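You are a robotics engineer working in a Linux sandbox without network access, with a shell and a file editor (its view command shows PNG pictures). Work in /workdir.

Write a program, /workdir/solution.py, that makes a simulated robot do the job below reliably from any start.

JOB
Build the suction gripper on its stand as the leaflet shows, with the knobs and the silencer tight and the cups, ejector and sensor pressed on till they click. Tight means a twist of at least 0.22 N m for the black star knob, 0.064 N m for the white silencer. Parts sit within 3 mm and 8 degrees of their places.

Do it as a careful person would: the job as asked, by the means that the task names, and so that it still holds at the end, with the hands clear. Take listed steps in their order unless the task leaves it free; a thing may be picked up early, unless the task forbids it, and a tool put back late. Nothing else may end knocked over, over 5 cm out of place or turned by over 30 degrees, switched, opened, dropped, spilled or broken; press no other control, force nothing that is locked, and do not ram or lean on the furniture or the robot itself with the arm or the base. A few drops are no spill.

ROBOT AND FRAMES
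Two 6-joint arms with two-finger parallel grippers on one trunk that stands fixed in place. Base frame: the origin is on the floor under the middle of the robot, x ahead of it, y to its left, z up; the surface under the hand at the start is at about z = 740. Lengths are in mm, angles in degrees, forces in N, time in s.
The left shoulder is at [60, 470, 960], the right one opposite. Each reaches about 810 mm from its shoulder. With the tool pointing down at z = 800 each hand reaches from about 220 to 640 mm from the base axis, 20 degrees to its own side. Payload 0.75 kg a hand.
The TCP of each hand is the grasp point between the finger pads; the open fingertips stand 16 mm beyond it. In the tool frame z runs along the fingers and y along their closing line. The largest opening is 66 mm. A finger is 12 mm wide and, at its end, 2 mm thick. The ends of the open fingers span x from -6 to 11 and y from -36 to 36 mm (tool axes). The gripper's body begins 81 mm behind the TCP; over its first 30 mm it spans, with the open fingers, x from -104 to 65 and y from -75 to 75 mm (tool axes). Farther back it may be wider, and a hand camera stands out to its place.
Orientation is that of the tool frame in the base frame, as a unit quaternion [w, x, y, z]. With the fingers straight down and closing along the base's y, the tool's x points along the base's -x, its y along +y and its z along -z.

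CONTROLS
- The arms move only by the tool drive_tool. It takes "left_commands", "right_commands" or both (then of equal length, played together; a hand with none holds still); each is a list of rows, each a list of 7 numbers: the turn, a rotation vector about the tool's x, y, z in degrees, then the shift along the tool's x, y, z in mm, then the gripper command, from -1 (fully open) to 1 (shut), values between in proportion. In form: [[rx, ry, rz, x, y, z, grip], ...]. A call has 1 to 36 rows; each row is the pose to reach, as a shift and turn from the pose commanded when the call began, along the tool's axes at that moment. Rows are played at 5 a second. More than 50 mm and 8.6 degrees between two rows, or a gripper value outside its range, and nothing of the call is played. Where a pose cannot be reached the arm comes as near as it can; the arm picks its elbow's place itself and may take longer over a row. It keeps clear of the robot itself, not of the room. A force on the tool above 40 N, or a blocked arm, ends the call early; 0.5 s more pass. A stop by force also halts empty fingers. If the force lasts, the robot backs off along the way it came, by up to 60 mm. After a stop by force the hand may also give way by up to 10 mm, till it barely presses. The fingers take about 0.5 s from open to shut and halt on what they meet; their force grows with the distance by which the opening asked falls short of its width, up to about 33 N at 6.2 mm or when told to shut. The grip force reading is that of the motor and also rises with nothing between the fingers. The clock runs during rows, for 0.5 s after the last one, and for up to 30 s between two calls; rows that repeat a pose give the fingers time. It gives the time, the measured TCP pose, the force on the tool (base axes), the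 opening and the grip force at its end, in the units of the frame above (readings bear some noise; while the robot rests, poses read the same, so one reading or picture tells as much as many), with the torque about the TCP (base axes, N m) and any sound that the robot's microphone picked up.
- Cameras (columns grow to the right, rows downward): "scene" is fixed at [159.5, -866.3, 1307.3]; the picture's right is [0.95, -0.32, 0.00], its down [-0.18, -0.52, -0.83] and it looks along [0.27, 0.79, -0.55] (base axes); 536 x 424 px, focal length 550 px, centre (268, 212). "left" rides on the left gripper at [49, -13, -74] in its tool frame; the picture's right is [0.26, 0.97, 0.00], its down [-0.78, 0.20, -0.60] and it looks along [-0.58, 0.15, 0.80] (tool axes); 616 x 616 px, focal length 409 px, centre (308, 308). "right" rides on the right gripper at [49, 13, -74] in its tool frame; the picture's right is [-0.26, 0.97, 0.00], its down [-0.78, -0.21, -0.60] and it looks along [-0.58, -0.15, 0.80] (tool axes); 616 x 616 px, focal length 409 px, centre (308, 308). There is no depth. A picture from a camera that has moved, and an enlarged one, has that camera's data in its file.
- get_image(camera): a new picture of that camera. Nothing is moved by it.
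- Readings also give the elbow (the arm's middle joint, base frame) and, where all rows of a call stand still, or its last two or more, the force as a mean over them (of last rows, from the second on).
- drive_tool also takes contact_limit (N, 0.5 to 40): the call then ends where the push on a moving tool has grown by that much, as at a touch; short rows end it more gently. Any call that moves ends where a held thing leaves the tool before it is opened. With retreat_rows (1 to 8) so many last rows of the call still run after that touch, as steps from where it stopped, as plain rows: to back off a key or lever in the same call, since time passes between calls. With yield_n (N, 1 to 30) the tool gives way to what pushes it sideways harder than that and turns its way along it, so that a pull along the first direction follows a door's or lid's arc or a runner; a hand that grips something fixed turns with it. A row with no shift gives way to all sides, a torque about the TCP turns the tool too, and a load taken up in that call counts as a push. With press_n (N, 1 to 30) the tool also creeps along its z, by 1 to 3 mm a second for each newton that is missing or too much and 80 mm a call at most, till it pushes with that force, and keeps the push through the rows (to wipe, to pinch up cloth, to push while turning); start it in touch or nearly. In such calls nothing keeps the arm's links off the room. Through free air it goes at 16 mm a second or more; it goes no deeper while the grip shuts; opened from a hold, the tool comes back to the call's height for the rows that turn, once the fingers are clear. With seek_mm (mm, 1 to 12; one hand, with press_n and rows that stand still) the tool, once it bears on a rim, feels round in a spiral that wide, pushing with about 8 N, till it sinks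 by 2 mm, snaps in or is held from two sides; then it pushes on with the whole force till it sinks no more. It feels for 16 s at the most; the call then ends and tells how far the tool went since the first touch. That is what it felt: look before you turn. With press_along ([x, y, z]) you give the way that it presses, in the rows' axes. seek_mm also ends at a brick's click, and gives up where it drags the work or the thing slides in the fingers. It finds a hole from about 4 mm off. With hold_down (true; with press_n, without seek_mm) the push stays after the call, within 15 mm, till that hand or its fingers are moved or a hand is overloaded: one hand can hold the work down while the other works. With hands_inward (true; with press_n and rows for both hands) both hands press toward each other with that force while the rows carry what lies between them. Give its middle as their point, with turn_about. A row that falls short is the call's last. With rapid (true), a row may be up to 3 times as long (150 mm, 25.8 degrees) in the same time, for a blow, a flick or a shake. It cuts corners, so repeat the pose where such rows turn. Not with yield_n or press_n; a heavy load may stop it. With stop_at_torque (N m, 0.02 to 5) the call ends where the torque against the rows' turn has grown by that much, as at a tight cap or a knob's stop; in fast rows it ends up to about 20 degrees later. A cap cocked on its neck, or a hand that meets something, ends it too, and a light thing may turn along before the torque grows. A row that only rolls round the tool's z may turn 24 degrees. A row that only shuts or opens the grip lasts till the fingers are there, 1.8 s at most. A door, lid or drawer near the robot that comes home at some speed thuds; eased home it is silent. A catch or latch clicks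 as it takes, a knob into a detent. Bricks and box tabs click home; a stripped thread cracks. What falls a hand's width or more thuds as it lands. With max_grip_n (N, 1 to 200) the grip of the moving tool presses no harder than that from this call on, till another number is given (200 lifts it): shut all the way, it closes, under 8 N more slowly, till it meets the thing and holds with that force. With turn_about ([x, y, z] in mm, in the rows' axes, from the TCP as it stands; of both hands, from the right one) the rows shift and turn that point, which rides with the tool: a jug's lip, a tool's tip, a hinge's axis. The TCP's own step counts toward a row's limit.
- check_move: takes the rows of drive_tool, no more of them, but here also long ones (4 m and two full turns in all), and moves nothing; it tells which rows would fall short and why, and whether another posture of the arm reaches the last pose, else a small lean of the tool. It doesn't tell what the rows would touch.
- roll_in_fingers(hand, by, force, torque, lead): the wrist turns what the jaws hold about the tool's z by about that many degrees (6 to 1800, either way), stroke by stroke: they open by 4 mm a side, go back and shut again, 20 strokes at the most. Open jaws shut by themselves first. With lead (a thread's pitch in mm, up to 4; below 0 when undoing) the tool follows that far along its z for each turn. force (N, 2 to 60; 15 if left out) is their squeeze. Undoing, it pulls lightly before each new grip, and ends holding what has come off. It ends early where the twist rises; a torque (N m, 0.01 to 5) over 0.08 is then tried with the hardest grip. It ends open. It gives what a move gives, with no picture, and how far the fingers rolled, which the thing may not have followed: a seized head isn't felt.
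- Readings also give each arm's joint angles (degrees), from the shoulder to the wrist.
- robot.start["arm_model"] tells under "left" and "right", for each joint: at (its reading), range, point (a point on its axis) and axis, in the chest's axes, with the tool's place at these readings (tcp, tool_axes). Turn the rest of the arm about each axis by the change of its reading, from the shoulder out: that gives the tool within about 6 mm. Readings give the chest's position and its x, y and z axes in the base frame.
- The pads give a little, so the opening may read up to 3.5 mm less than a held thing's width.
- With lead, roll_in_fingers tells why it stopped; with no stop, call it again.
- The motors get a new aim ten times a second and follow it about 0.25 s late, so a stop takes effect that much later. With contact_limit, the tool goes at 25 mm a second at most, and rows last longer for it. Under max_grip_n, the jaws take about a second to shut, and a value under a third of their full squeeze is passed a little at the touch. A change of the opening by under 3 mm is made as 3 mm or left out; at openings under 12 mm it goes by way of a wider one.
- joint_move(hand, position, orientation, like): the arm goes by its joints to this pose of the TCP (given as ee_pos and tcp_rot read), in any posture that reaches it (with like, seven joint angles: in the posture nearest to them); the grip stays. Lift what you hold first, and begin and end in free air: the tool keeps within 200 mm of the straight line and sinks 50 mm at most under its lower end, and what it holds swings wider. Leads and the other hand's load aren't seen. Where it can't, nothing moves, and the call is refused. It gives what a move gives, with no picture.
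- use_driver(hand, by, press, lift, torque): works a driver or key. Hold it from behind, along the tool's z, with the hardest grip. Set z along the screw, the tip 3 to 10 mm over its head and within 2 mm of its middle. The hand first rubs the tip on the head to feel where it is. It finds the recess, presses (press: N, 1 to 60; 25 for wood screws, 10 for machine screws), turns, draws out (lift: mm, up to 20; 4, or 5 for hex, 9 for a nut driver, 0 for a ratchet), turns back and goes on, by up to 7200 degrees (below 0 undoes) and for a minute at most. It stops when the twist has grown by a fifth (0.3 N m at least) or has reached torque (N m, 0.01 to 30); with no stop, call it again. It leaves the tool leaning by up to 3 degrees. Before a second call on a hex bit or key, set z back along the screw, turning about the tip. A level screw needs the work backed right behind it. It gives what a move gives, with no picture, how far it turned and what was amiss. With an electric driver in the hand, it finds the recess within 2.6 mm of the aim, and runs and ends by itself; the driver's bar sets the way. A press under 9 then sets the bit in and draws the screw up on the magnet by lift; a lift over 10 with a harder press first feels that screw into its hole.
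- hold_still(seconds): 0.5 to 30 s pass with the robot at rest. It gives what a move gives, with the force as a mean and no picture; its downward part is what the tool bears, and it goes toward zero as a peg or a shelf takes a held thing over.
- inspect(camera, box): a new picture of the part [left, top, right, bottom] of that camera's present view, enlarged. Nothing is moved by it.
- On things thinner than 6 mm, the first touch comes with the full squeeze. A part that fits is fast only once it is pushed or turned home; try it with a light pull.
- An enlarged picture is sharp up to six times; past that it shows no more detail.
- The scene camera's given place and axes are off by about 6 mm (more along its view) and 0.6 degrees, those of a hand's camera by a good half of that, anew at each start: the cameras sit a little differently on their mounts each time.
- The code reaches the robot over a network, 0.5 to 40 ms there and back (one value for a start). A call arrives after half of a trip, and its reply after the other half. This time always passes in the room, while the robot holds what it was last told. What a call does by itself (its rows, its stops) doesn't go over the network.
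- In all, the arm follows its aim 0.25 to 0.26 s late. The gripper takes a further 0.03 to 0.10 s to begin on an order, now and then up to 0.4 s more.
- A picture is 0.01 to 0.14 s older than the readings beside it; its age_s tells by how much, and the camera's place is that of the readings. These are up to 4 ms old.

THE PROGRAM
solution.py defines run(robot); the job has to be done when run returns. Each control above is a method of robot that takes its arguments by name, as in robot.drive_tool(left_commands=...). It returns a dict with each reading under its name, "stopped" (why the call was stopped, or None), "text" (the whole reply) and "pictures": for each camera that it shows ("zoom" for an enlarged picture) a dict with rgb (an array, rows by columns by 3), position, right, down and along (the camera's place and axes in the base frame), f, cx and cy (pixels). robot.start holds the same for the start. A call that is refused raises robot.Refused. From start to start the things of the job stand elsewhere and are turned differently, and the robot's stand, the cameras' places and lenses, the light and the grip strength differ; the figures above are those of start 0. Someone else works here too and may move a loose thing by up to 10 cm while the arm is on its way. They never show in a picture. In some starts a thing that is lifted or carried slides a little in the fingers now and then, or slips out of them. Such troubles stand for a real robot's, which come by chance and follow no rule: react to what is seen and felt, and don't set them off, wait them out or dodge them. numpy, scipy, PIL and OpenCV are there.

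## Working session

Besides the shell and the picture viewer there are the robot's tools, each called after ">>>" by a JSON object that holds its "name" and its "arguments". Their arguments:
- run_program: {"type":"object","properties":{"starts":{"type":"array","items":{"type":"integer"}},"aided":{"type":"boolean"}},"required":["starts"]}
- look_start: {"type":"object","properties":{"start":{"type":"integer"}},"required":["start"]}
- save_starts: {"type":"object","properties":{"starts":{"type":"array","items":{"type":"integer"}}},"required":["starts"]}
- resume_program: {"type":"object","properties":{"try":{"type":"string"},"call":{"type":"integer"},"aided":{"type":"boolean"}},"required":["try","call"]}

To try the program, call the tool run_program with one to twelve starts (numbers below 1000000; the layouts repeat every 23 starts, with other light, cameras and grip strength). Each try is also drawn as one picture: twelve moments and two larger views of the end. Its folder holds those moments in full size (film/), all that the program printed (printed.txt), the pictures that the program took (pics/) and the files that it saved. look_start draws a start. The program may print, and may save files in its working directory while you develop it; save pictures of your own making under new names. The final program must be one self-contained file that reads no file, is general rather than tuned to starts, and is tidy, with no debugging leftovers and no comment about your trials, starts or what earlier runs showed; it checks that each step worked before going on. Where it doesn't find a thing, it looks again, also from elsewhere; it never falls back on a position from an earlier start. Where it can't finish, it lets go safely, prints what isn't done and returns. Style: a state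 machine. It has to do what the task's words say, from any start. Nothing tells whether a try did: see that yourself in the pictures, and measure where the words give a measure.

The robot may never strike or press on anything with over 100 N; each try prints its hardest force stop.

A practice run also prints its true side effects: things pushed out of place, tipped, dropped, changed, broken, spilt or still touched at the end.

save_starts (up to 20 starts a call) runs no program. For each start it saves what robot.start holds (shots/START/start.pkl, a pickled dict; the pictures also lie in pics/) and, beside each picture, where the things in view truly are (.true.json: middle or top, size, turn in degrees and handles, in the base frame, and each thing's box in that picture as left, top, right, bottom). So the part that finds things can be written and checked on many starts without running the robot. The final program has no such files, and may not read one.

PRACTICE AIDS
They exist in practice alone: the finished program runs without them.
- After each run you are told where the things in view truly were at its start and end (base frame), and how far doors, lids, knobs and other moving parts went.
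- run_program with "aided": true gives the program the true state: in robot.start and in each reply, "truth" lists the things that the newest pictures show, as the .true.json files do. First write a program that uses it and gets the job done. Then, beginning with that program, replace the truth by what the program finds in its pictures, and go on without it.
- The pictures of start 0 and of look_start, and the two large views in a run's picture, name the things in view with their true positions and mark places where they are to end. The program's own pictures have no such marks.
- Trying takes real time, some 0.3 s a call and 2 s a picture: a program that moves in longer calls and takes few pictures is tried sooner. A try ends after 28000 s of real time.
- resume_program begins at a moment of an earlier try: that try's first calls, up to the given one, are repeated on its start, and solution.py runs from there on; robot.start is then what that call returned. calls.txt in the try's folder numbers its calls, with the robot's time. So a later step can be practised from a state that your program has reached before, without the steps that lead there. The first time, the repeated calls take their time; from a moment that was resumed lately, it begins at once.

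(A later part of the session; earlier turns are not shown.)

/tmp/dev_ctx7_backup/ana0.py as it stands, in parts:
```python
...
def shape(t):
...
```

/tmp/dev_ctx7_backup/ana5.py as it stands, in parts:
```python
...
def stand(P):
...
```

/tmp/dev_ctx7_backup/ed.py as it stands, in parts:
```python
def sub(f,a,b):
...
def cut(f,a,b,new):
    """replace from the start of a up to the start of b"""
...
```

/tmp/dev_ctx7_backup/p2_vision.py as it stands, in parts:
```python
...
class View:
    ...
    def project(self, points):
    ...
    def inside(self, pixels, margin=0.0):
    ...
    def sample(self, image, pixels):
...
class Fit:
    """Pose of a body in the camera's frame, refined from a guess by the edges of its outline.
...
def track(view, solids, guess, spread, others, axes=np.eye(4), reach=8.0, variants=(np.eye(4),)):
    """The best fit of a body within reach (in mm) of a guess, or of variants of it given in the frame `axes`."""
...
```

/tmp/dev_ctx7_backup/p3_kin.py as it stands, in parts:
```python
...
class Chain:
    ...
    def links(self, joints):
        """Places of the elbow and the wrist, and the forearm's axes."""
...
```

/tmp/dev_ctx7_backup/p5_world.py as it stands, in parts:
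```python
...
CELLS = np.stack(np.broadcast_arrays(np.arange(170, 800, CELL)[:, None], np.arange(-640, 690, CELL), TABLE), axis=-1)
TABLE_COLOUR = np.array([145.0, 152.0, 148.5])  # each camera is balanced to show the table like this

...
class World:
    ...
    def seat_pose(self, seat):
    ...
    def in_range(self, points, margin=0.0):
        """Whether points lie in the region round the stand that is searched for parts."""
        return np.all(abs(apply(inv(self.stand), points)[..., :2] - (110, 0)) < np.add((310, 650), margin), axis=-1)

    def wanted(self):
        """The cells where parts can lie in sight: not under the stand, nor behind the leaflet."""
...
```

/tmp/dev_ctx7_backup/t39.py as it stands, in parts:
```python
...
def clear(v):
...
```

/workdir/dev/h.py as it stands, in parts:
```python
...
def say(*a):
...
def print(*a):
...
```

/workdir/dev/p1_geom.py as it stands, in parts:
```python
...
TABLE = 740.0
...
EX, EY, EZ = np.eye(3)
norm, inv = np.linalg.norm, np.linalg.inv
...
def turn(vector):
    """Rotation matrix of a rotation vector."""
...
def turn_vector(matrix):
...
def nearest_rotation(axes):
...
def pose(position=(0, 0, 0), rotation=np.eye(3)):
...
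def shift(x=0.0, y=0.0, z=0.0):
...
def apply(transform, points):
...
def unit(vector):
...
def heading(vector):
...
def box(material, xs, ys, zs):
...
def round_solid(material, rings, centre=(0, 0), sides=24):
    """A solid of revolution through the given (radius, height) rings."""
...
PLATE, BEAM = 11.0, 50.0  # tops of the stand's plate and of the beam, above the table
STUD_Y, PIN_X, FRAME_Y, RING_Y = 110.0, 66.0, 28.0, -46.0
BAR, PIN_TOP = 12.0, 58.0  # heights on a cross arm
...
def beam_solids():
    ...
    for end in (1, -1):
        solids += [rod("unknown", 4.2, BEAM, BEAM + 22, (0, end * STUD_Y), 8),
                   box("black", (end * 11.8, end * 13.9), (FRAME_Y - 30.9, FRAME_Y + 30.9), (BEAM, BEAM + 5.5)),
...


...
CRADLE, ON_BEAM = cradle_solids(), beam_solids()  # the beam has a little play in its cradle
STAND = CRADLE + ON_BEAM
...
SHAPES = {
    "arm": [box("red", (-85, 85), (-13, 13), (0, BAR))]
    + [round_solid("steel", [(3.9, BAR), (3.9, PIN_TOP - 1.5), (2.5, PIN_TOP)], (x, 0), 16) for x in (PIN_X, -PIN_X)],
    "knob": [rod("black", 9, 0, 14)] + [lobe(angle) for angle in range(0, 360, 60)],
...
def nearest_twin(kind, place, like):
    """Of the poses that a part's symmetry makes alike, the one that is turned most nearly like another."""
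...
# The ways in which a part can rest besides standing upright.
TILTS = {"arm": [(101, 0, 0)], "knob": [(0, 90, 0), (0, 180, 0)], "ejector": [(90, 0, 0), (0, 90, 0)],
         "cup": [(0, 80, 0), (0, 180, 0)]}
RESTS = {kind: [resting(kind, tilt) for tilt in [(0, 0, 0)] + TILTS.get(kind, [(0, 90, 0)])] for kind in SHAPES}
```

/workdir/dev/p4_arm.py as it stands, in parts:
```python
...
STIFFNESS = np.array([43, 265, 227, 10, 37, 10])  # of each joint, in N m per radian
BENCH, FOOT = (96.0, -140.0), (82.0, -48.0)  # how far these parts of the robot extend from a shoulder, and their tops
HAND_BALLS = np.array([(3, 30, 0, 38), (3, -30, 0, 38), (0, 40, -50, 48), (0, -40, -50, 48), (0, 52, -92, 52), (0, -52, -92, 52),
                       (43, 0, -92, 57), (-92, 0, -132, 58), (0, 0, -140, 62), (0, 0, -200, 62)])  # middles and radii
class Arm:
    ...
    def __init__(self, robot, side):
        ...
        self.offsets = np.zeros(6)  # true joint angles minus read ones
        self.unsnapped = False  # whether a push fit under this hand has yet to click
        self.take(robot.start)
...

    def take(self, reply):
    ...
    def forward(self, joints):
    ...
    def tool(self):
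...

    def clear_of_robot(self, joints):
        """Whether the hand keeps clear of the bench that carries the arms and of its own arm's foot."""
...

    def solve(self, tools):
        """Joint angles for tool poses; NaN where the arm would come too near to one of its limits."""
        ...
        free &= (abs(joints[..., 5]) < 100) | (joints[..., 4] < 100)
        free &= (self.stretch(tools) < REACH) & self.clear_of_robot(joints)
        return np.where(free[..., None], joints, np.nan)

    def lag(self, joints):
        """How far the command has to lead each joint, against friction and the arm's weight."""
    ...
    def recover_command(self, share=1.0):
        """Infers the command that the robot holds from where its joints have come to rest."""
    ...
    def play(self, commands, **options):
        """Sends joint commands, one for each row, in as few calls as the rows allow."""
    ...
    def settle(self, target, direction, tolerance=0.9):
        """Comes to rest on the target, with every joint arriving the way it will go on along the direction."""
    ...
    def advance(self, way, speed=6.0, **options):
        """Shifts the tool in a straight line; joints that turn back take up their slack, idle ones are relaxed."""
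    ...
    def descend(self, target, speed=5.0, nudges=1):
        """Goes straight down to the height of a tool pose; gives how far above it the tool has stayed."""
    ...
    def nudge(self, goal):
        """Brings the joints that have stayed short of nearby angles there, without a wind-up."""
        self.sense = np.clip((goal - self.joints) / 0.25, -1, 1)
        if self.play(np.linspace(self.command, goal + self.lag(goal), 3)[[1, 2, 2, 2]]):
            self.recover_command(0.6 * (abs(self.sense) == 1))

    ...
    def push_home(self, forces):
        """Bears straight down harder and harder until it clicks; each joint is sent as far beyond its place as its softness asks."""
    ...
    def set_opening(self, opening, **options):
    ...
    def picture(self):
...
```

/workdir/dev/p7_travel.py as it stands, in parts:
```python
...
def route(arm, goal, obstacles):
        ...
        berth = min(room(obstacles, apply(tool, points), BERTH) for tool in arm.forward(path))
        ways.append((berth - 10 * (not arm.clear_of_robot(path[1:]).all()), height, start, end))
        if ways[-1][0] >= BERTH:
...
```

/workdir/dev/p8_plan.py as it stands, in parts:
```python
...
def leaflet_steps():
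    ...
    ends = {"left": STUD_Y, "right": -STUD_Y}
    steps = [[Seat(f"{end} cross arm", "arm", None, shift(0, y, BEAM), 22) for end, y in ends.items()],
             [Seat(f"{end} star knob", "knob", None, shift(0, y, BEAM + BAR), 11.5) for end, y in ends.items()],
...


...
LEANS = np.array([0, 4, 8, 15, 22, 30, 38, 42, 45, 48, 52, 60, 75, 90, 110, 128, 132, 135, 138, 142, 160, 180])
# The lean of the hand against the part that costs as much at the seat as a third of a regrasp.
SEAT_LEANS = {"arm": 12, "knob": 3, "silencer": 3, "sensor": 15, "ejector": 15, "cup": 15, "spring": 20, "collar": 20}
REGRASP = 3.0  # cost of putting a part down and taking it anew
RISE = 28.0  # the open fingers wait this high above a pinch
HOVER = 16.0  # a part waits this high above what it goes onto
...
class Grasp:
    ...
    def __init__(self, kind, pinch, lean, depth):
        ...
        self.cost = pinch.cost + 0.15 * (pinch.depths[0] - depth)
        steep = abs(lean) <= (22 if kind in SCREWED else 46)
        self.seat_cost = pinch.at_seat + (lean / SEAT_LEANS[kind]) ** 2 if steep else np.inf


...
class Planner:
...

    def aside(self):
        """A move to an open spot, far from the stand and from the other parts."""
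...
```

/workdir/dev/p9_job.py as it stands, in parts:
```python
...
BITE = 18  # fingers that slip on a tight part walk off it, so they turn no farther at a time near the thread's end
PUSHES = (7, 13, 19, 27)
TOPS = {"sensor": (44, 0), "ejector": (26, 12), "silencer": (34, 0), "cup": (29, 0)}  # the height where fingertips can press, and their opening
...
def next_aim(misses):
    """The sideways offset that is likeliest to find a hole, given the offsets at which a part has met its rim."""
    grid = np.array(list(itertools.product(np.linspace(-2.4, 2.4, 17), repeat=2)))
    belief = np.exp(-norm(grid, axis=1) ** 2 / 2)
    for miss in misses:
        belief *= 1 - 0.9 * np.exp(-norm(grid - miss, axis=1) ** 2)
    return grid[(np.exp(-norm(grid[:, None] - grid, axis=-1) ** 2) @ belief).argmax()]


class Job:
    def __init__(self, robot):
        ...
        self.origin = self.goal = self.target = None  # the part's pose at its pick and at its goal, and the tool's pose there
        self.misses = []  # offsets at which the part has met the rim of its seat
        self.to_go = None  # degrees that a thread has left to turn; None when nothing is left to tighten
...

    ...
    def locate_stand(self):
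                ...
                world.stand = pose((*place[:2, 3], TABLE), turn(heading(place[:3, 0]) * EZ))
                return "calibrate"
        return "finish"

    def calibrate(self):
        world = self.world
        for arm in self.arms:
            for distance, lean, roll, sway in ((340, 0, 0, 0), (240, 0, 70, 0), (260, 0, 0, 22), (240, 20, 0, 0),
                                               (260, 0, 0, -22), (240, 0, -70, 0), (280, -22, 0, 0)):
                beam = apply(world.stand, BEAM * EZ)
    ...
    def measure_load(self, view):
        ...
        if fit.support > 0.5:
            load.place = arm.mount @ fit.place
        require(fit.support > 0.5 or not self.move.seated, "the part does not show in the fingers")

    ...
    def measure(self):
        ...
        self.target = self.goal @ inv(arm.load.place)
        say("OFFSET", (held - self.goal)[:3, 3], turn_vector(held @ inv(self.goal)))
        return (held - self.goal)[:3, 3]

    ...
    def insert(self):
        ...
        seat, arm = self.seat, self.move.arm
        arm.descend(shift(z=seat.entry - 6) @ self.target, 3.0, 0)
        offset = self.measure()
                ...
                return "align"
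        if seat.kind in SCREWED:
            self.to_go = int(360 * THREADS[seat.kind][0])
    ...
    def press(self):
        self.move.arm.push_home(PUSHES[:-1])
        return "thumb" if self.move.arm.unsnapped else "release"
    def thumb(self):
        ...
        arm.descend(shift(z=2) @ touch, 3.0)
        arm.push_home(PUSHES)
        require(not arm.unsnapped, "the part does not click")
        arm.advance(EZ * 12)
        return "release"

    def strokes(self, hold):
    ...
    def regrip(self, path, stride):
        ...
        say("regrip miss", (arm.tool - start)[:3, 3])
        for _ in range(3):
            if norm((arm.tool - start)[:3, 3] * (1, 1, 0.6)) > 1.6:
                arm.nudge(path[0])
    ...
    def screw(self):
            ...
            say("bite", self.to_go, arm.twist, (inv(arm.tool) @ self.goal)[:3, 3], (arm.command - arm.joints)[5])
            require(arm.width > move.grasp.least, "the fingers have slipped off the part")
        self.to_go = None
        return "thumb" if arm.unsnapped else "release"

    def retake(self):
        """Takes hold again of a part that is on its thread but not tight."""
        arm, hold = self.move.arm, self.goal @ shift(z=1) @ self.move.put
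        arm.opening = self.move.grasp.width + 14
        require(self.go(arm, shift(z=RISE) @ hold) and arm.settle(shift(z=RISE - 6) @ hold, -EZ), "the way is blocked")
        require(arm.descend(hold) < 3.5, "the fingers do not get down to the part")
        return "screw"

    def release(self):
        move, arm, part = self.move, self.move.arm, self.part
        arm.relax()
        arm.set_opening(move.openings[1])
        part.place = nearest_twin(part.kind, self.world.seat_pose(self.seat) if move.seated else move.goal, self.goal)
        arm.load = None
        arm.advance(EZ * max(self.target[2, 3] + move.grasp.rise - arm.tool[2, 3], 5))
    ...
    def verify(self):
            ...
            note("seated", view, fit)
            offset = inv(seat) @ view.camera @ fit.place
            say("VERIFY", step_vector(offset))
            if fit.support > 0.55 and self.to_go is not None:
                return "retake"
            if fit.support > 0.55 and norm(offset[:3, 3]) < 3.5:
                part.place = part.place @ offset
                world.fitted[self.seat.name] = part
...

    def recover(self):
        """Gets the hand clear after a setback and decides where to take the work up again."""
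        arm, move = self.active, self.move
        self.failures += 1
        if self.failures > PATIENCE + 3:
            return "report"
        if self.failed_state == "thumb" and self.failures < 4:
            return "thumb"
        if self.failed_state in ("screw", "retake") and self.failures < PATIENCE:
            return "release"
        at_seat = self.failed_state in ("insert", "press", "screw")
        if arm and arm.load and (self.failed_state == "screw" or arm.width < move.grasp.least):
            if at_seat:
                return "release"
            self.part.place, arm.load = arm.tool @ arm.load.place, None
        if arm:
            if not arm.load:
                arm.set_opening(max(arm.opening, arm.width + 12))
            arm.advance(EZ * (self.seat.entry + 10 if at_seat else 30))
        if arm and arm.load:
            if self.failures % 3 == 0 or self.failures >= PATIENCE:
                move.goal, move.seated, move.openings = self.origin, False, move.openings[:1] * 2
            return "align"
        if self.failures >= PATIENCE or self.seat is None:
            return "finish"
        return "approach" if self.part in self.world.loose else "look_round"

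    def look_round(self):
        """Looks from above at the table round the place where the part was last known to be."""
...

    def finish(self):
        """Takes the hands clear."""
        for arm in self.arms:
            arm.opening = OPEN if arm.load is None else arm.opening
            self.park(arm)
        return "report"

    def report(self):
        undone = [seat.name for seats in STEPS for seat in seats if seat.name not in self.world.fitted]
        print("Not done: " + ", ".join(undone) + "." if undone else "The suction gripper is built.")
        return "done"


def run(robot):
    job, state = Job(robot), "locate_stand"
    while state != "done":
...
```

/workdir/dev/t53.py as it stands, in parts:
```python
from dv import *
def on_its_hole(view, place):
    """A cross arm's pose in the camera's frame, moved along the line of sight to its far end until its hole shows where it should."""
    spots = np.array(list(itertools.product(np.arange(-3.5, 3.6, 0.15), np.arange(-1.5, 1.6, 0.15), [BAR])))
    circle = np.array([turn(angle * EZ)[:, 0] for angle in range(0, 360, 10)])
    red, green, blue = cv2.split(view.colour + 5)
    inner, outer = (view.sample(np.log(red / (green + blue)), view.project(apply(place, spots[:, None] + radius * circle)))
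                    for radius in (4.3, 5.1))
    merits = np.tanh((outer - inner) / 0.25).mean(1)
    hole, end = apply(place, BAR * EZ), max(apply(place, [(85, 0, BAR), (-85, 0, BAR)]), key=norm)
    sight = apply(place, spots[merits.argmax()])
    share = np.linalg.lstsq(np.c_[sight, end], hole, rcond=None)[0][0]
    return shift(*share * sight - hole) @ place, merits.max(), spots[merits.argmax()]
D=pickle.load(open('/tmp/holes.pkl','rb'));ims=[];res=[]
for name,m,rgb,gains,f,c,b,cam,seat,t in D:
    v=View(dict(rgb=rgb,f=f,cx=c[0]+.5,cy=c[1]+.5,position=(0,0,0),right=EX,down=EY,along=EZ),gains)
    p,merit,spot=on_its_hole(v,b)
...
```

```bash
cd /workdir/dev; cat > t54.py <<'E'
from rp import *
rows=[]
for run in ('036_start9','036_start1','036_start0','036_start13'):
    R=Replay(run);job=R.job(100)
    last={}
    for n in sorted(R.rec):
        k,r=R.rec[n]
        if 'clock' not in r: continue
        for a in job.arms:
            a.take(r);q=a.joints.copy()
            if a.side in last and k=='drive_tool' and a.width>28 and r[a.side+'_finger_force']<2 and a.tool[2,3]>800 and a.tool[2,3]<900:
                dq=q-last[a.side]
                if abs(dq).max()>0.05:
                    T=a.forward(q+np.eye(6)*0.01);t0=a.tool
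                    J=np.array([np.r_[(t[:3,3]-t0[:3,3])/1000,np.radians(turn_vector(t@inv(t0)))] for t in T])/np.radians(0.01)
                    F=np.r_[r.get(a.side+'_mean force',r[a.side+'_wrist_force']),r[a.side+'_moment']]
                    lev=max(0.0,norm((a.chain.links(q)[1]-a.chain.shoulder)[:2])-300)/275
                    rows.append((int(run.split('start')[1])*2+(a.side=='right'),lev,*dq,*np.degrees(-J@F/STIFFNESS)))
            last[a.side]=q
A=np.array(rows);print(len(A))
for j in (0,1,2,4):
    print('J',j+1)
    for lo,hi in ((0,0.65),(0.65,1.1)):
        s=''
        for a,b in ((-99,-1.5),(-1.5,-0.4),(-0.4,-0.12),(-0.12,0.12),(0.12,0.4),(0.4,1.5),(1.5,99)):
            m=(A[:,1]>=lo)&(A[:,1]<hi)&(A[:,2+j]>a)&(A[:,2+j]<=b);x=A[m,8+j]
            s+=f' {np.median(x):5.2f}±{1.48*np.median(abs(x-np.median(x))):.2f}({m.sum():3d})' if m.sum()>2 else ' '*16
        print(' ',lo,s)
for g in np.unique(A[:,0]):
    m=(A[:,0]==g)&(A[:,1]>0.5)
    print(int(g),[[round(float(np.median(A[m&(s*A[:,2+j]>0.3),8+j])),2) for s in (-1,1)] for j in (0,1,2,4)])
E
python3 t54.py 2>/dev/null; cat > t55.py <<'E'
from rp import *
import dv;dv.say=dv.note=lambda *a:None
R=Replay('036_start9');job=R.job(193,'approach');print(job.part.middle,job.seat.name)
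p=job.planner(job.part);s=p.spots();print(len(s),[tuple(x[:2,3]) for x in s if abs(x[1,3])<200])
m=job.plan();print(m.arm.side,m.grasp.lean,m.cost,m.seated)
w=job.world
im=np.uint8(np.dstack([w.table*200,w.seen*120,w.wanted()*120]));im=cv2.resize(im[::-1,::-1],None,fx=6,fy=6,interpolation=0)
def px(p): return (int((680-p[1])*0.6+3),int((790-p[0])*0.6+3))
for x in s: cv2.circle(im,px(x[:3,3]),3,(0,0,255),-1)
for q in w.loose: cv2.circle(im,px(q.middle),7,(255,255,255),1)
R=Replay('036_start15');job=R.job(97,'approach');ims=[im]
for n in sorted(R.rec):
    if R.rec[n][0]=='get_image' and n<48:
        v=R.view(job,n);u=v.pixels(job.part.middle)
        if v.inside(u,15) and not v.hidden(v.bodies(),3)[int(u[1]),int(u[0])]: ims.append(cv2.resize(cv2.getRectSubPix(v.rgb,(90,90),tuple(map(float,u))),(180,180),interpolation=cv2.INTER_CUBIC));print(n,round(norm(v.camera[:3,3]-job.part.middle)),end='; ')
m=np.zeros((378+180,1260,3),np.uint8);m[:378,:im.shape[1]]=im
for k,i in enumerate(ims[1:8]): m[378:,k*180:k*180+180]=i
Image.fromarray(m).save('/workdir/m.png');print(job.part.doubt,job.part.support)
E
python3 t55.py
```

```text
673
J 1
  0  -0.39±0.11(  8)                  0.04±0.19(  4) -0.10±0.18( 91)                  0.39±0.06(  3)  0.44±0.12( 14)
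  0.65  -0.73±0.58( 28)                  0.12±0.14(  9) -0.03±0.34(454)  0.38±0.52( 22)  0.09±0.39(  6)  0.32±0.40( 30)
J 2
  0  -0.03±0.26( 21)                                 -0.10±0.10( 81) -0.06±0.19(  5)                  0.25±0.09( 14)
  0.65  -0.34±0.32( 33) -0.05±0.52( 20) -0.21±0.31( 24) -0.11±0.23(339) -0.03±0.40( 54) -0.19±0.35( 30) -0.22±0.20( 50)
J 3
  0  -0.50±0.26(  8) -0.39±0.07(  7) -0.30±0.39(  8) -0.04±0.26( 71)  0.07±0.38(  7)                  0.34±0.22( 21)
  0.65  -0.76±0.41( 72) -0.50±0.58( 66) -0.25±0.59( 94) -0.13±0.39(180) -0.03±0.63( 67)  0.57±0.36( 46)  0.35±0.30( 25)
J 5
  0   0.39±2.42( 26)  0.71±0.27(  6)  0.59±1.26( 16) -0.24±1.04( 43) -0.16±0.53( 13) -0.71±1.04( 11) -0.06±0.28(  8)
  0.65  -0.80±4.49( 46)  2.05±2.48( 62)  0.41±1.93( 86) -0.25±1.74(141) -1.00±1.82( 94) -2.64±2.49( 74) -0.08±2.48( 47)
0 [[-0.17, 0.55], [-0.51, -0.21], [-0.75, 0.34], [-0.53, -0.64]]
1 [[-0.59, 0.43], [-0.34, -0.09], [-0.71, 0.84], [-2.59, -1.34]]
2 [[nan, 0.09], [-0.15, 0.03], [-0.5, 0.56], [2.12, -1.85]]
3 [[nan, -0.6], [-0.56, -0.07], [-0.63, 0.82], [1.49, -2.4]]
18 [[nan, nan], [-0.46, nan], [-0.26, nan], [nan, 0.28]]
19 [[-0.81, 0.41], [-0.02, -0.19], [-0.59, 0.38], [1.85, -2.41]]
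26 [[-0.93, 0.27], [-0.48, -0.21], [-0.89, 0.48], [0.52, -0.72]]
27 [[-0.25, 0.45], [-0.52, -0.29], [-0.4, 0.31], [0.52, -1.31]]
[ 615.1  -266.74  752.93] left star knob
131 [(np.float64(530.0), np.float64(-140.0)), (np.float64(530.0), np.float64(110.0)), (np.float64(570.0), np.float64(-190.0))]
right -15 25.815811 TrueTraceback (most recent call last):
  File "/workdir/dev/t55.py", line 15, in <module>
    if v.inside(u,15) and not v.hidden(v.bodies(),3)[int(u[1]),int(u[0])]: ims.append(cv2.resize(cv2.getRectSubPix(v.rgb,(90,90),tuple(map(float,u))),(180,180),interpolation=cv2.INTER_CUBIC));print(n,round(norm(v.camera[:3,3]-job.part.middle)),end='; ')
                                                                                                                                                                                                ~~~~~^^^^^^^^^^^^^^^^^^^^^^^^^^^^^^^^^^^^^^^^^^^^^^^^^^^^^^^^
TypeError: print() got an unexpected keyword argument 'end'
```

View /workdir/m.png

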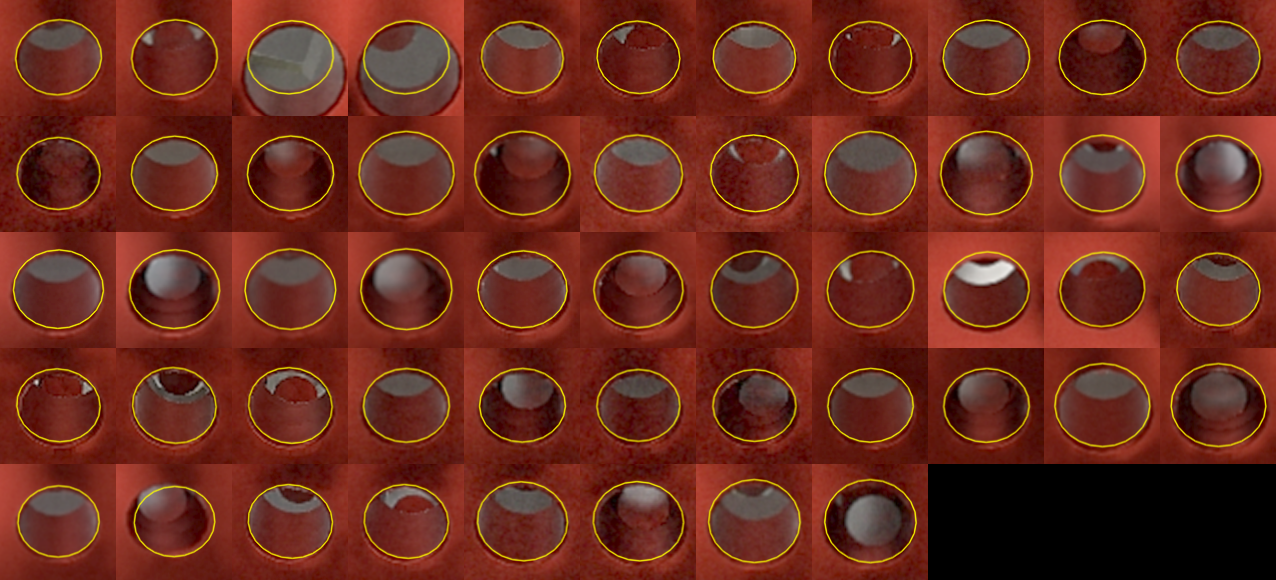

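```bash
cd /workdir/dev; sed -i "s/;print(n,round(norm(v.camera\[:3,3\]-job.part.middle)),end='; ')//" t55.py; cat >> t55.py <<'E'
R=Replay('036_start0');job=R.job(50);ims=[]
for n in sorted(R.rec):
    if R.rec[n][0]=='get_image' and n<460:
        v=R.view(job,n);P=np.array([540,730,860.]);u=v.pixels(P)
        if v.inside(u,10) and apply(inv(v.camera),P)[2]>60 and not v.hidden(v.bodies(),3)[int(u[1]),int(u[0])]:
            im=v.rgb.copy()
            for y in (650,700,750):
                for x in range(300,800,50): cv2.circle(im,tuple(np.int32(v.pixels((x,y-17.6,740.)))),3,(255,255*(y==700),255*(y==650)),-1)
            ims.append(cv2.resize(im,(315,315),interpolation=cv2.INTER_AREA))
print(len(ims))
a=np.array(Image.open('/workdir/m.png'));m=np.zeros((315,1260,3),np.uint8)
for k,i in enumerate(ims[:4]): m[:,k*315:k*315+315]=i
Image.fromarray(np.vstack([a,m])).save('/workdir/m.png')
E
python3 t55.py
```

```text
[ 615.1  -266.74  752.93] left star knob
131 [(np.float64(530.0), np.float64(-140.0)), (np.float64(530.0), np.float64(110.0)), (np.float64(570.0), np.float64(-190.0))]
right -15 25.815811 True
433.14684453616366 0.9545454545454546
2
```

View /workdir/m.png

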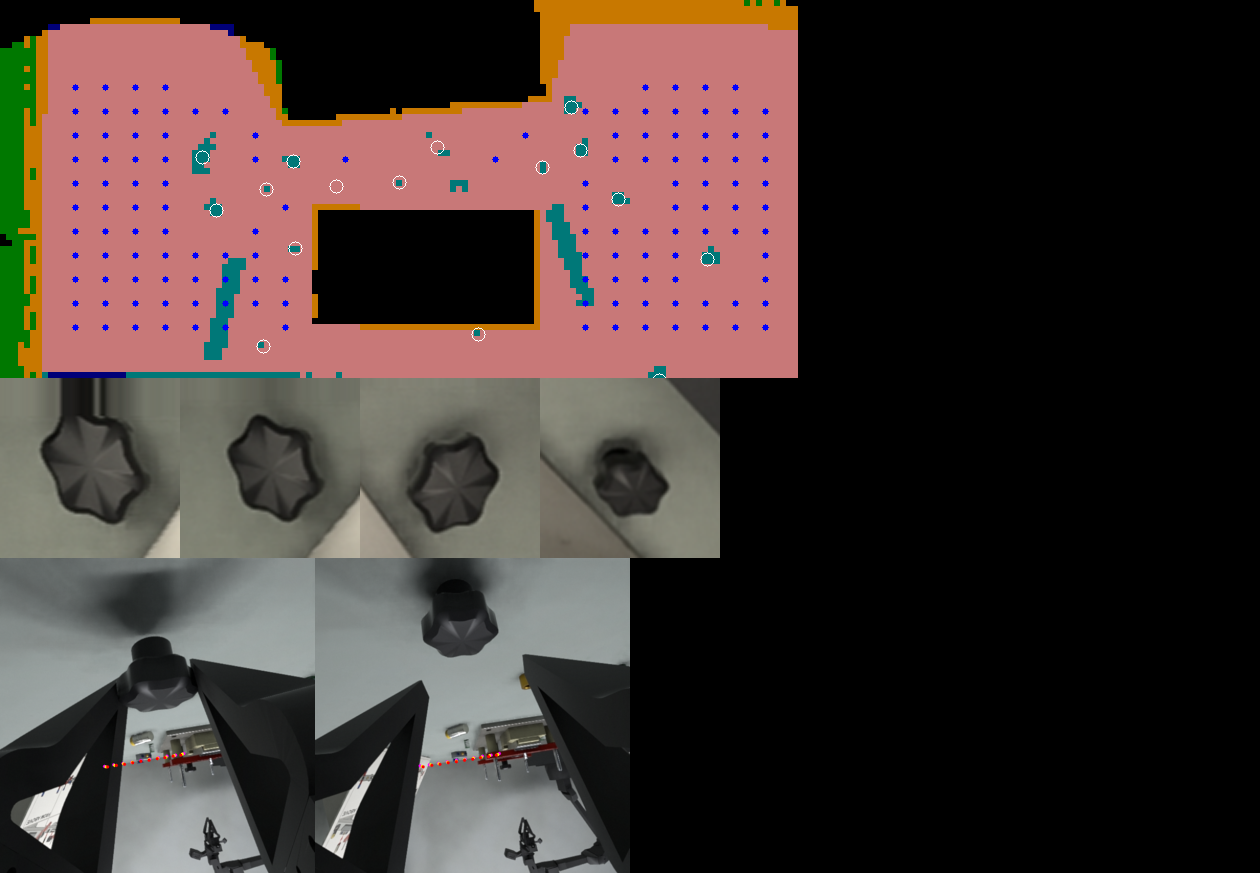

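View /workdir/start0/pics/000_scene.png

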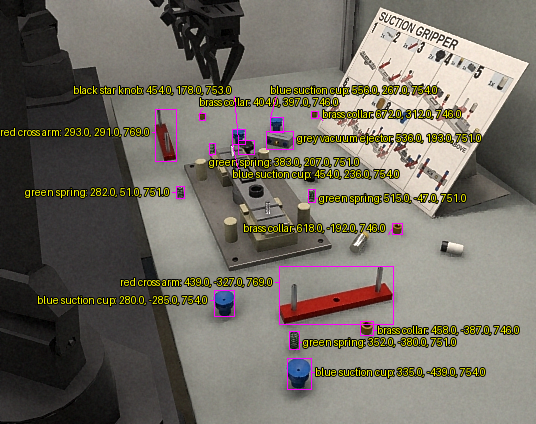

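```bash
cd /workdir/dev; python3 - <<'E'
from ed import *
sub('p1_geom.py','''[box("red", (-85, 85), (-13, 13), (0, BAR))]
    + [round_solid("steel", [(3.9, BAR), (3.9, PIN_TOP - 1.5), (2.5, PIN_TOP)], (x, 0), 16) for x in (PIN_X, -PIN_X)],''',
'''[box("red", (-84.7, 84.7), (-12.7, 12.7), (0, BAR))]
    + [round_solid("steel", [(3.95, BAR), (3.95, PIN_TOP - 1.3), (2.6, PIN_TOP)], (x, 0), 16) for x in (PIN_X, -PIN_X)],''')
sub('p1_geom.py','"knob": [(0, 90, 0), (0, 180, 0)], "ejector": [(90, 0, 0), (0, 90, 0)],\n         "cup"','"ejector": [(90, 0, 0), (0, 90, 0)], "cup"')
sub('p1_geom.py','BEAM, BEAM + 22,','BEAM, BEAM + 24,')
sub('p8_plan.py','shift(0, y, BEAM), 22)','shift(0, y, BEAM), 24)')
open('p2_vision.py','a').write('''

def on_its_hole(view, place):
    """A cross arm's pose, moved along the line of sight to its far end until its hole lies where the red is palest."""
    spots = np.array(list(itertools.product(np.arange(-3.5, 3.6, 0.15), np.arange(-1.5, 1.6, 0.15), [BAR - 0.5])))
    circle = np.array([turn(angle * EZ)[:, 0] for angle in range(0, 360, 10)])
    red, green, blue = cv2.split(view.colour + 5)
    inner, outer = (view.sample(np.log(red / (green + blue)), view.project(apply(place, spots[:, None] + radius * circle)))
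                    for radius in (4.3, 5.1))
    merits = np.tanh((outer - inner) / 0.25).mean(1)
    hole, sight = apply(place, [(0, 0, BAR - 0.5), spots[merits.argmax()]])
    end = max(apply(place, [(PIN_X, 0, BAR), (-PIN_X, 0, BAR)]), key=norm)
    share = np.linalg.lstsq(np.c_[sight, end], hole, rcond=None)[0][0]
    return shift(*share * sight - hole) @ place if merits.max() > 0.5 else place
''')
E
cat > t56.py <<'E'
from rp import *
import dv,collections;dv.say=dv.note=lambda *a:None
items=[]
for run in ('036_start0','036_start13','036_start1','035_start13','034_start13','032_start0'):
    R=Replay(run)
    cks=sorted((int(f.split('ck_')[1].split('_')[0]),os.path.getmtime(f),f.split('ck_')[1].split('_',1)[1][:-4]) for f in glob.glob(R.dir+'/ck_*.pkl'))
    for (n,_,st),(n2,_,st2) in zip(cks,cks[1:]):
        if st!='insert': continue
        try: job=R.job(n,'insert')
        except Exception: continue
        if job.part.kind=='arm' or n+2 not in R.rec or R.rec[n+2][0]!='get_image': continue
        v=R.view(job,n+2)
        L=v.arm.load.place;L[:3,:3]=nearest_rotation(L[:3,:3].T)
        items.append((run,n,job,v,st2!='align' and st2!='recover'))
def base_fit(job,view,spread,snap):
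    world,seat,load=job.world,job.seat,view.arm.load
    held=[(view.arm.load_solids,view.tool@load.place)];fitted=[p.body for p in world.fitted.values()]
    fit=track(view,STAND,inv(view.camera)@world.stand,[0.3,0.3,0.3,2,2,1.5],view.bodies(held+fitted),inv(world.stand)@world.seat_pose(seat),6.0)
    drift=view.camera@fit.place@inv(world.stand) if fit.support>0.4 and fit.count>25 else np.eye(4)
    base,place=world.fitted[seat.base].body if seat.base else (ON_BEAM,world.stand)
    others=[(s,drift@e) for s,e in [(CRADLE,world.stand),(ON_BEAM,world.stand)]+fitted if s is not base or e is not place]
    if snap and seat.base: place=pose((*place[:2,3],TABLE+BEAM),turn(heading(place[:3,0])*EZ))
    fit=Fit(view,base,inv(view.camera)@drift@place,spread if seat.base else [0.3,0.3,0.8,1,1,0.4],view.bodies(held+others),(9,5,3,2),shift(*seat.place[:3,3]))
    return (view.camera@fit.place if fit.count>12 else drift@place)@seat.place,drift
res=collections.defaultdict(list)
for run,n,job,v,ok in items:
    try: job.measure_load(v)
    except Exception: continue
    held=v.tool@v.arm.load.place;look=unit(-v.tool[:3,0]*(1,1,0));row=[]
    for spread,snap in (([0.3,0.3,0.8,1,1,0.4],0),([0.03,0.03,0.8,2,1,0.03],1)):
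        s,drift=base_fit(job,v,spread,snap);d=(held-s)[:3,3];row+=[d@look,d@np.cross(EZ,look),d[2]-job.seat.entry]
    res[job.part.kind,ok].append(row)
    if job.part.kind in('cup','collar'): print(run[-9:],n,job.seat.name,ok,job.move.grasp.lean,np.array(row).round(1),(drift@s-s)[:3,3].round(1))
for k in sorted(res): a=np.array(res[k]);print(k,len(a),a.mean(0).round(1),a.std(0).round(1))
E
time python3 t56.py
```

```text
Traceback (most recent call last):
  File "/workdir/dev/t56.py", line 5, in <module>
    R=Replay(run)
  File "/workdir/dev/rp.py", line 9, in __init__
    s.dir=folder(run);s.start=pickle.load(open(s.dir+'/start.pkl','rb'));s.rec={n:(k,r) for n,k,r in pickle.load(open(s.dir+'/rec.pkl','rb'))[0]};s.n=0
                                          ~~~~^^^^^^^^^^^^^^^^^^^^^^^^^
FileNotFoundError: [Errno 2] No such file or directory: '/workdir/runs/032_start0/start.pkl'

real	0m4.199s
user	0m3.377s
sys	0m0.794s
```

```bash
cd /workdir/dev; sed -i "s/,'032_start0'):/):/; s/    R=Replay(run)$/    if not os.path.exists(folder(run)+'\/start.pkl'): continue\n    R=Replay(run)/" t56.py; time python3 t56.py
```

```text
36_start0 730 right near collar False 0 [ 1.  -0.2  0.2  1.4 -0.3 -0.5] [-0.2  0.8  0.1]
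36_start0 739 right near collar True 0 [-1.9  1.3 -6.6 -1.5  1.1 -7.3] [-0.8  0.5  0.2]
36_start0 763 left far collar False 0 [ 1.4  0.4 -0.1  1.6  0.6 -0.7] [1.1 1.  0.4]
36_start0 772 left far collar True 0 [-1.6 -0.7 -4.3 -1.5 -0.5 -4.9] [1.1 1.  0.5]
36_start0 795 right far collar True -15 [ 0.   0.3 -6.5  1.3 -0.6 -8.5] [-1.  -0.6  0.5]
36_start0 823 left near collar True -15 [-0.7 -0.6 -6.2  0.1 -0.2 -7.2] [0.4 0.2 0.4]
36_start0 850 right near cup False 0 [ 0.9 -0.4  0.3  1.4 -0.7 -0.4] [-0.5  0.5 -0.2]
36_start0 859 right near cup True 0 [-0.2  0.8 -0.9  0.3  0.5 -1.6] [-0.2  0.5 -0.3]
36_start0 884 left far cup False 0 [ 1.8  0.8 -0.4  1.9  1.  -1. ] [1.1 0.9 0.4]
36_start0 898 left far cup False 0 [ 1.   0.4 -0.5  1.1  0.6 -0.9] [1.1 1.1 0.2]
36_start0 936 left far cup True 0 [-0.2  0.7 -2.2 -0.2  0.6 -3. ] [1.2 0.8 0.2]
36_start0 964 right far cup True -4 [-0.5 -0.2 -1.6  0.8 -1.  -3.7] [-0.8 -0.6  0.2]
36_start0 993 left near cup True -4 [-1.2  0.  -4.5 -0.6  0.7 -6.1] [0.9 0.1 0.5]
6_start13 684 left near collar False 0 [1.1 0.5 1.3 1.3 0.6 0.7] [ 0.3  0.1 -0.7]
6_start13 693 left near collar True 0 [-1.  -0.9 -4.9 -0.9 -0.8 -5.6] [ 0.4 -0.4 -0.7]
6_start13 720 left far collar True 0 [-1.1  0.1 -6.7 -0.6  0.7 -8.2] [-0.3  0.5 -0.5]
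6_start13 749 right near collar True -8 [-0.2  1.5 -5.5  0.   1.4 -5.7] [ 0.3 -0.6  0.6]
6_start13 768 right far collar True -22 [ 0.9  0.3 -6.4  1.2  0.2 -6.5] [-0.4  0.4  1.3]
6_start13 792 right near cup False 0 [-0.   0.4 -1.2  0.2  0.2 -1.5] [ 0.5 -0.   0.2]
6_start13 804 right near cup False 0 [ 0.2  0.4 -1.2  0.5  0.2 -1.5] [ 0.7 -0.3 -0.6]
6_start13 837 right near cup True 0 [ 0.1  0.1 -0.8  0.4 -0.1 -1.1] [ 0.8 -0.2 -0.1]
6_start13 882 left far cup False -4 [ 0.1  0.3 -0.2  0.6  0.7 -1.3] [-0.3  0.8 -0.4]
6_start13 894 left far cup False -4 [ 0.9 -0.3 -0.8  1.6  0.1 -1.7] [ 0.   0.4 -0.6]
('collar', False) 3 [ 1.2  0.2  0.5  1.4  0.3 -0.2] [0.2 0.3 0.6 0.1 0.4 0.6]
('collar', True) 8 [-0.7  0.2 -5.9 -0.2  0.2 -6.7] [0.9 0.8 0.8 1.  0.8 1.2]
('cup', False) 7 [ 0.7  0.2 -0.6  1.1  0.3 -1.2] [0.6 0.4 0.5 0.6 0.5 0.4]
('cup', True) 5 [-0.4  0.3 -2.   0.1  0.1 -3.1] [0.5 0.4 1.3 0.5 0.6 1.8]
('ejector', False) 2 [ 1.   1.1 -0.2  1.   1.1 -0.2] [0.1 0.2 1.2 0.1 0.2 1.2]
('ejector', True) 3 [ 0.1 -0.  -4.2  0.1 -0.  -4.2] [0.2 0.2 0.4 0.2 0.2 0.4]
('knob', True) 8 [ 0.5  0.3 -4.3  0.5  0.3 -4.3] [0.1 0.8 0.6 0.1 0.8 0.6]
('sensor', True) 3 [-0.2  0.1 -4.7 -0.2  0.1 -4.7] [0.7 0.3 2.2 0.7 0.3 2.2]
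('silencer', True) 3 [ 0.5 -0.1 -5.1  0.8  0.1 -6. ] [0.2 0.2 1.4 0.2 0.2 1.7]
('spring', True) 8 [ 0.1  0.1 -5.5  0.5 -0.2 -6.4] [0.8 0.3 0.9 1.4 0.4 0.8]
real	0m47.837s
user	0m51.928s
sys	0m0.591s
```

```bash
cd /workdir/dev; python3 - <<'E'
from ed import *
# wall
sub('p4_arm.py','''        self.unsnapped = False  # whether''','''        self.bound = np.inf  # how far to the left the hand may go
        self.unsnapped = False  # whether''')
cut('p4_arm.py','    def clear_of_robot(','    def solve(','''    def in_the_clear(self, joints):
        """Whether the hand keeps clear of the bench that carries the arms, of its own arm's foot and of the wall."""
        tools = self.chain.forward(joints)
        x, y, z = np.moveaxis(tools[..., :3, :3] @ HAND_BALLS[:, :3].T + tools[..., :3, 3:] - self.chain.shoulder[:, None], -2, 0)
        gaps = [np.hypot(np.maximum(out - extent, 0), np.maximum(z - top, 0))
                for out, (extent, top) in ((x, BENCH), (np.hypot(x, y), FOOT))]
        return np.all(np.minimum.reduce([*gaps, self.bound - self.chain.shoulder[1] - y]) > HAND_BALLS[:, 3], axis=-1)

''')
sub('p4_arm.py','self.clear_of_robot(joints)','self.in_the_clear(joints)')
sub('p7_travel.py','arm.clear_of_robot(','arm.in_the_clear(')
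sub('p5_world.py','TABLE_COLOUR =','TABLE_END = 650.0  # the table reaches this far to either side of the stand, and a wall stands beyond its left end\nTABLE_COLOUR =')
sub('p5_world.py','np.add((310, 650), margin)','np.add((310, TABLE_END), margin)')
sub('p9_job.py','''                return "calibrate"''','''                for arm in self.arms:
                    arm.bound = world.stand[1, 3] + TABLE_END + 40
                return "calibrate"''')
# nudge
sub('p4_arm.py','''        self.sense = np.clip((goal - self.joints) / 0.25, -1, 1)
        if self.play(np.linspace(self.command, goal + self.lag(goal), 3)[[1, 2, 2, 2]]):
            self.recover_command(0.6 * (abs(self.sense) == 1))''','''        short = np.clip((goal - self.joints) / 0.25, -1, 1)
        self.sense = 0.6 * short
        if self.play(np.linspace(self.command, goal + self.lag(goal), 3)[[1, 2, 2, 2]]):
            self.recover_command(0.7 * (abs(short) == 1))''')
sub('p9_job.py','''        for _ in range(3):
            if norm((arm.tool - start)''','''        for _ in range(6):
            if norm((arm.tool - start)''')
# screwing by the better hand
sub('p8_plan.py','''# The lean of the hand against the part that costs as much at the seat as a third of a regrasp.
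SEAT_LEANS = {"arm": 12, "knob": 3, "silencer": 3, "sensor": 15, "ejector": 15, "cup": 15, "spring": 20, "collar": 20}
''','''# The lean of the hand against the part that costs as much at the seat as a third of a regrasp.
SEAT_LEANS = {"arm": 12, "knob": 15, "silencer": 15, "sensor": 15, "ejector": 15, "cup": 15, "spring": 20, "collar": 20}
RETAKE = 4.0  # cost of letting go of a part that is started on its thread, to turn it with a less leaning hand
''')
sub('p8_plan.py','''        steep = abs(lean) <= (22 if kind in SCREWED else 46)
        self.seat_cost = pinch.at_seat + (lean / SEAT_LEANS[kind]) ** 2 if steep else np.inf
''','''        self.turn_cost = (lean / 3) ** 2 if kind in SCREWED else 0.0
        steep = abs(lean) <= (22 if kind in SCREWED else 46)
        self.seat_cost = pinch.at_seat + (lean / SEAT_LEANS[kind]) ** 2 + min(self.turn_cost, RETAKE) if steep else np.inf
''')
sub('p8_plan.py','''    def aside(self):''','''    def to_turn(self):
        """The best hold for turning the part where it is."""
        costs = np.float32([grasp.seat_cost + grasp.turn_cost for grasp in self.grasps])
        return self.solve([self.part.place], self.picks + costs[:, None], True)

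    def aside(self):''')
cut('p9_job.py','    def retake(self):','    def release(self):','''    def retake(self):
        """Takes hold again of a part that is on its thread but not tight."""
        move = self.planner(self.part).to_turn()
        require(move, "no grasp is within reach")
        self.move, arm = move, move.arm
        arm.opening = move.grasp.width + 14
        require(self.go(arm, shift(z=RISE + 5) @ move.goal @ move.put), "the way is blocked")
        self.goal = nearest_twin(self.part.kind, self.measure_seat(arm.picture()), move.goal)
        self.target = self.goal @ move.put
        require(arm.settle(shift(z=RISE - 4) @ self.target, -EZ), "the hand does not settle over the part")
        require(arm.descend(shift(z=1) @ self.target) < 3.5, "the fingers do not get down to the part")
        return "screw"

''')
sub('p9_job.py','''            require(arm.width > move.grasp.least, "the fingers have slipped off the part")
''','''            require(arm.width > move.grasp.least, "the fingers have slipped off the part")
            self.failures = 0
            if arm.load and move.grasp.turn_cost > RETAKE:
                return "release"
''')
# arm's hole
sub('p9_job.py','''            load.place = arm.mount @ fit.place
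''','''            load.place = arm.mount @ (on_its_hole(view, fit.place) if load.kind == "arm" and self.move.seated else fit.place)
''')
sub('p9_job.py','''            offset = inv(seat) @ view.camera @ fit.place
''','''            offset = inv(seat) @ view.camera @ (on_its_hole(view, fit.place) if part.kind == "arm" else fit.place)
''')
sub('p9_job.py','''            if fit.support > 0.55 and norm(offset[:3, 3]) < 3.5:
''','''            between_ribs = part.kind != "arm" or offset[2, 3] < 2.2 and norm(turn_vector(offset)) < 3.5
            if fit.support > 0.55 and norm(offset[:3, 3]) < 3.5 and between_ribs:
''')
# misses
sub('p9_job.py','''    grid = np.array(list(itertools.product(np.linspace(-2.4, 2.4, 17), repeat=2)))
    belief = np.exp(-norm(grid, axis=1) ** 2 / 2)
    for miss in misses:
        belief *= 1 - 0.9 * np.exp(-norm(grid - miss, axis=1) ** 2)
''','''    grid = np.array(list(itertools.product(np.linspace(-3.6, 3.6, 25), repeat=2)))
    belief = (1 + norm(grid, axis=1) ** 2 / 4) ** -2.5
    for miss in misses:
        belief *= 1 - 0.9 * np.exp(-norm(grid[:, None] - miss, axis=-1) ** 2).max(1)
''')
sub('p9_job.py','"""The sideways offset that is likeliest to find a hole, given the offsets at which a part has met its rim."""','"""The sideways offset that is likeliest to find a hole, given the tracks along which a part has skidded on its rim."""')
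sub('p9_job.py','self.misses = []  # offsets at which the part has met the rim of its seat','self.offset = None  # of the load from its goal, as last seen\n        self.misses = []  # series of offsets at which the part has met the rim of its seat')
sub('p9_job.py','''        say("OFFSET", (held - self.goal)[:3, 3], turn_vector(held @ inv(self.goal)))
        return (held - self.goal)[:3, 3]''','''        self.offset = (held - self.goal)[:3, 3]
        say("OFFSET", self.offset, turn_vector(held @ inv(self.goal)))
        return self.offset''')
cut('p9_job.py','        arm.descend(shift(z=seat.entry - 6) @ self.target, 3.0, 0)','        if seat.kind in SCREWED:','''        aimed = self.offset
        arm.descend(shift(z=seat.entry - 6) @ self.target, 3.0, 0)
        touched = self.measure()
        if touched[2] > seat.entry - 2.5:
            arm.advance(-4 * EZ, 2.0)
            if self.measure()[2] > seat.entry - 2.5:
                self.misses.append(np.linspace((aimed + touched) / 2, self.offset, 3)[:, :2])
                require(len(self.misses) % 6, "the part does not go on")
                arm.advance(EZ * HOVER)
                return "align"
''')
# thumb
sub('p9_job.py','''        arm.push_home(PUSHES)
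        require(not arm.unsnapped, "the part does not click")
''','''        arm.push_home(PUSHES)
        arm.push_home(PUSHES[-1:])
        require(not arm.unsnapped or self.failures and arm.tool[2, 3] > touch[2, 3] - 4, "the part does not click")
        arm.unsnapped = False  # a fit that has twice borne the hardest push is home, though its click went unheard
''')
sub('p9_job.py','PUSHES = (7, 13, 19, 27)','PUSHES = (7, 13, 19, 26, 31)')
sub('p9_job.py','push_home(PUSHES[:-1])','push_home(PUSHES[:3])')
sub('p9_job.py','''        arm.push_home(PUSHES[-1:])
''','')
cut('p9_job.py','    def recover(self):','    def look_round(self):','''    def recover(self):
        """Gets the hand clear after a setback and decides where to take the work up again."""
        arm, move, failed = self.active, self.move, self.failed_state
        self.failures += 1
        if self.failures > PATIENCE + 3 or self.seat is None:
            return "finish"
        if failed == "thumb" and self.failures < 4:
            return "thumb"
        if failed in ("screw", "retake") and self.failures < PATIENCE:
            return "release"
        at_seat = failed in ("insert", "press", "screw")
        if arm and arm.load and (failed == "screw" or arm.width < move.grasp.least):
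            if at_seat:
                return "release"
            self.part.place, arm.load = arm.tool @ arm.load.place, None
        if arm:
            if not arm.load:
                arm.set_opening(max(arm.opening, arm.width + 12))
            arm.advance(EZ * (self.seat.entry + 10 if at_seat else 30))
        if arm and arm.load:
            if self.failures % 3 == 0 or self.failures >= PATIENCE:
                move.goal, move.seated, move.openings = self.origin, False, move.openings[:1] * 2
            return "align"
        self.part.doubt = np.inf
        return "look_round" if self.failures < PATIENCE else "finish"

''')
cut('p9_job.py','    def finish(self):','    def report(self):','''    def finish(self):
        """Lets down what is still held, and takes the hands clear."""
        for arm in sorted(self.arms, key=lambda arm: arm is not self.active):
            try:
                if arm.load:
                    arm.advance(EZ * (TABLE - apply(arm.tool, carried_points(arm))[:, 2].min()), contact_limit=10)
                    arm.set_opening(arm.width + 12)
                    arm.load = None
                    arm.advance(EZ * RISE)
                self.park(arm)
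            except self.robot.Refused as trouble:
                print(f"The {arm.side} hand cannot be taken clear: {trouble}")
        return "report"

''')
E
grep -n "doubt" p*.py | cut -c1-150; cat x4.py; sed -n 1,40p t36.py
```

```text
p5_world.py:83:                if part.doubt < max(1.2 * old.doubt, 330):
p5_world.py:87:            if finder.is_gone(old) or any(norm(old.middle - part.middle) < 12 and part.doubt < old.doubt for part in found):
p6_find.py:130:        part.doubt = norm(sight) ** 2 / sight[2] / (part.shown * max(fit.support, 0.1))
p6_find.py:142:                rating = self.refine(part) + 0.6 * part.merit / most + usual * min(part.doubt, 600) / 1500
p9_job.py:455:        self.part.doubt = 1000
p9_job.py:463:        """Makes sure that the part sits on its seat, from other sides too if the first picture leaves a doubt."""
p9_job.py:512:        self.part.doubt = np.inf
PATIENCE=4
"""planner test on the surveyed layouts"""
from rp import *
import ld,time;from rp import _load
def jobs():
    seen=set()
    for d in sorted(glob.glob('/workdir/runs/0[3-9]*_start*'))[::-1]:
        n=int(d.split('start')[1]);cks=sorted(glob.glob(d+'/ck_*_choose.pkl'),key=lambda f:int(f.split('ck_')[1].split('_')[0]))
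        if n%23 in seen or not cks or int(cks[0].split('ck_')[1].split('_')[0])>90: continue
        seen.add(n%23);yield n%23,(lambda d=d,c=cks[0]:_load(c,type('R',(),dict(start=None)))[0])
    for f in glob.glob('runs/01[56]_start*'):
        n=int(f.split('start')[1])
        if n in seen: continue
        def mk(f=f):
            job,V=ld.load(f);job.world.loose,job.world.table=pickle.load(open(f+'/parts.pkl','rb'));j=Job(job.robot);j.arms=job.arms;j.world.__dict__.update(job.world.__dict__);return j
        yield n,mk
J=sorted(jobs(),key=lambda j:j[0]);sel=[int(a) for a in sys.argv[3:]]
for n,mk in [j for j in J if not sel or j[0] in sel][int(sys.argv[1])::int(sys.argv[2])]:
    job=mk();w=job.world;job.asides=0;job.failures=0;out=[];T=time.time()
    while job.choose()=='approach':
        p=job.part;txt=('*' if job.clearing else '')+p.kind;odd=job.clearing
        for leg in range(5):
            t=time.time();m=job.plan()
            if m is None: txt+=f' NONE{p.middle[:2].round()}';odd=True;break
            sk=turn_vector(m.pick@inv(m.put));txt+=f' {m.arm.side[0]}{m.grasp.lean}w{m.grasp.width:.0f}'+(f's{norm(sk):.0f}' if norm(sk)>1 else '')+(f' t{time.time()-t:.0f}' if time.time()-t>6 else '')
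            odd|=norm(sk)>1 or leg>(p.kind in LYING) or (m.seated and abs(m.grasp.lean)>(0 if p.kind in SCREWED else 22))
            p.place=m.goal
            if m.seated or job.clearing: break
        if not job.clearing: w.loose.remove(p);p.place=w.seat_pose(job.seat);w.fitted[job.seat.name]=p
        if odd: out.append(txt)
    print(n,w.stand[:2,3].round(),len(w.fitted),'; '.join(out),f'({time.time()-T:.0f}s)')
print('MB',resource.getrusage(0).ru_maxrss//1024)
```

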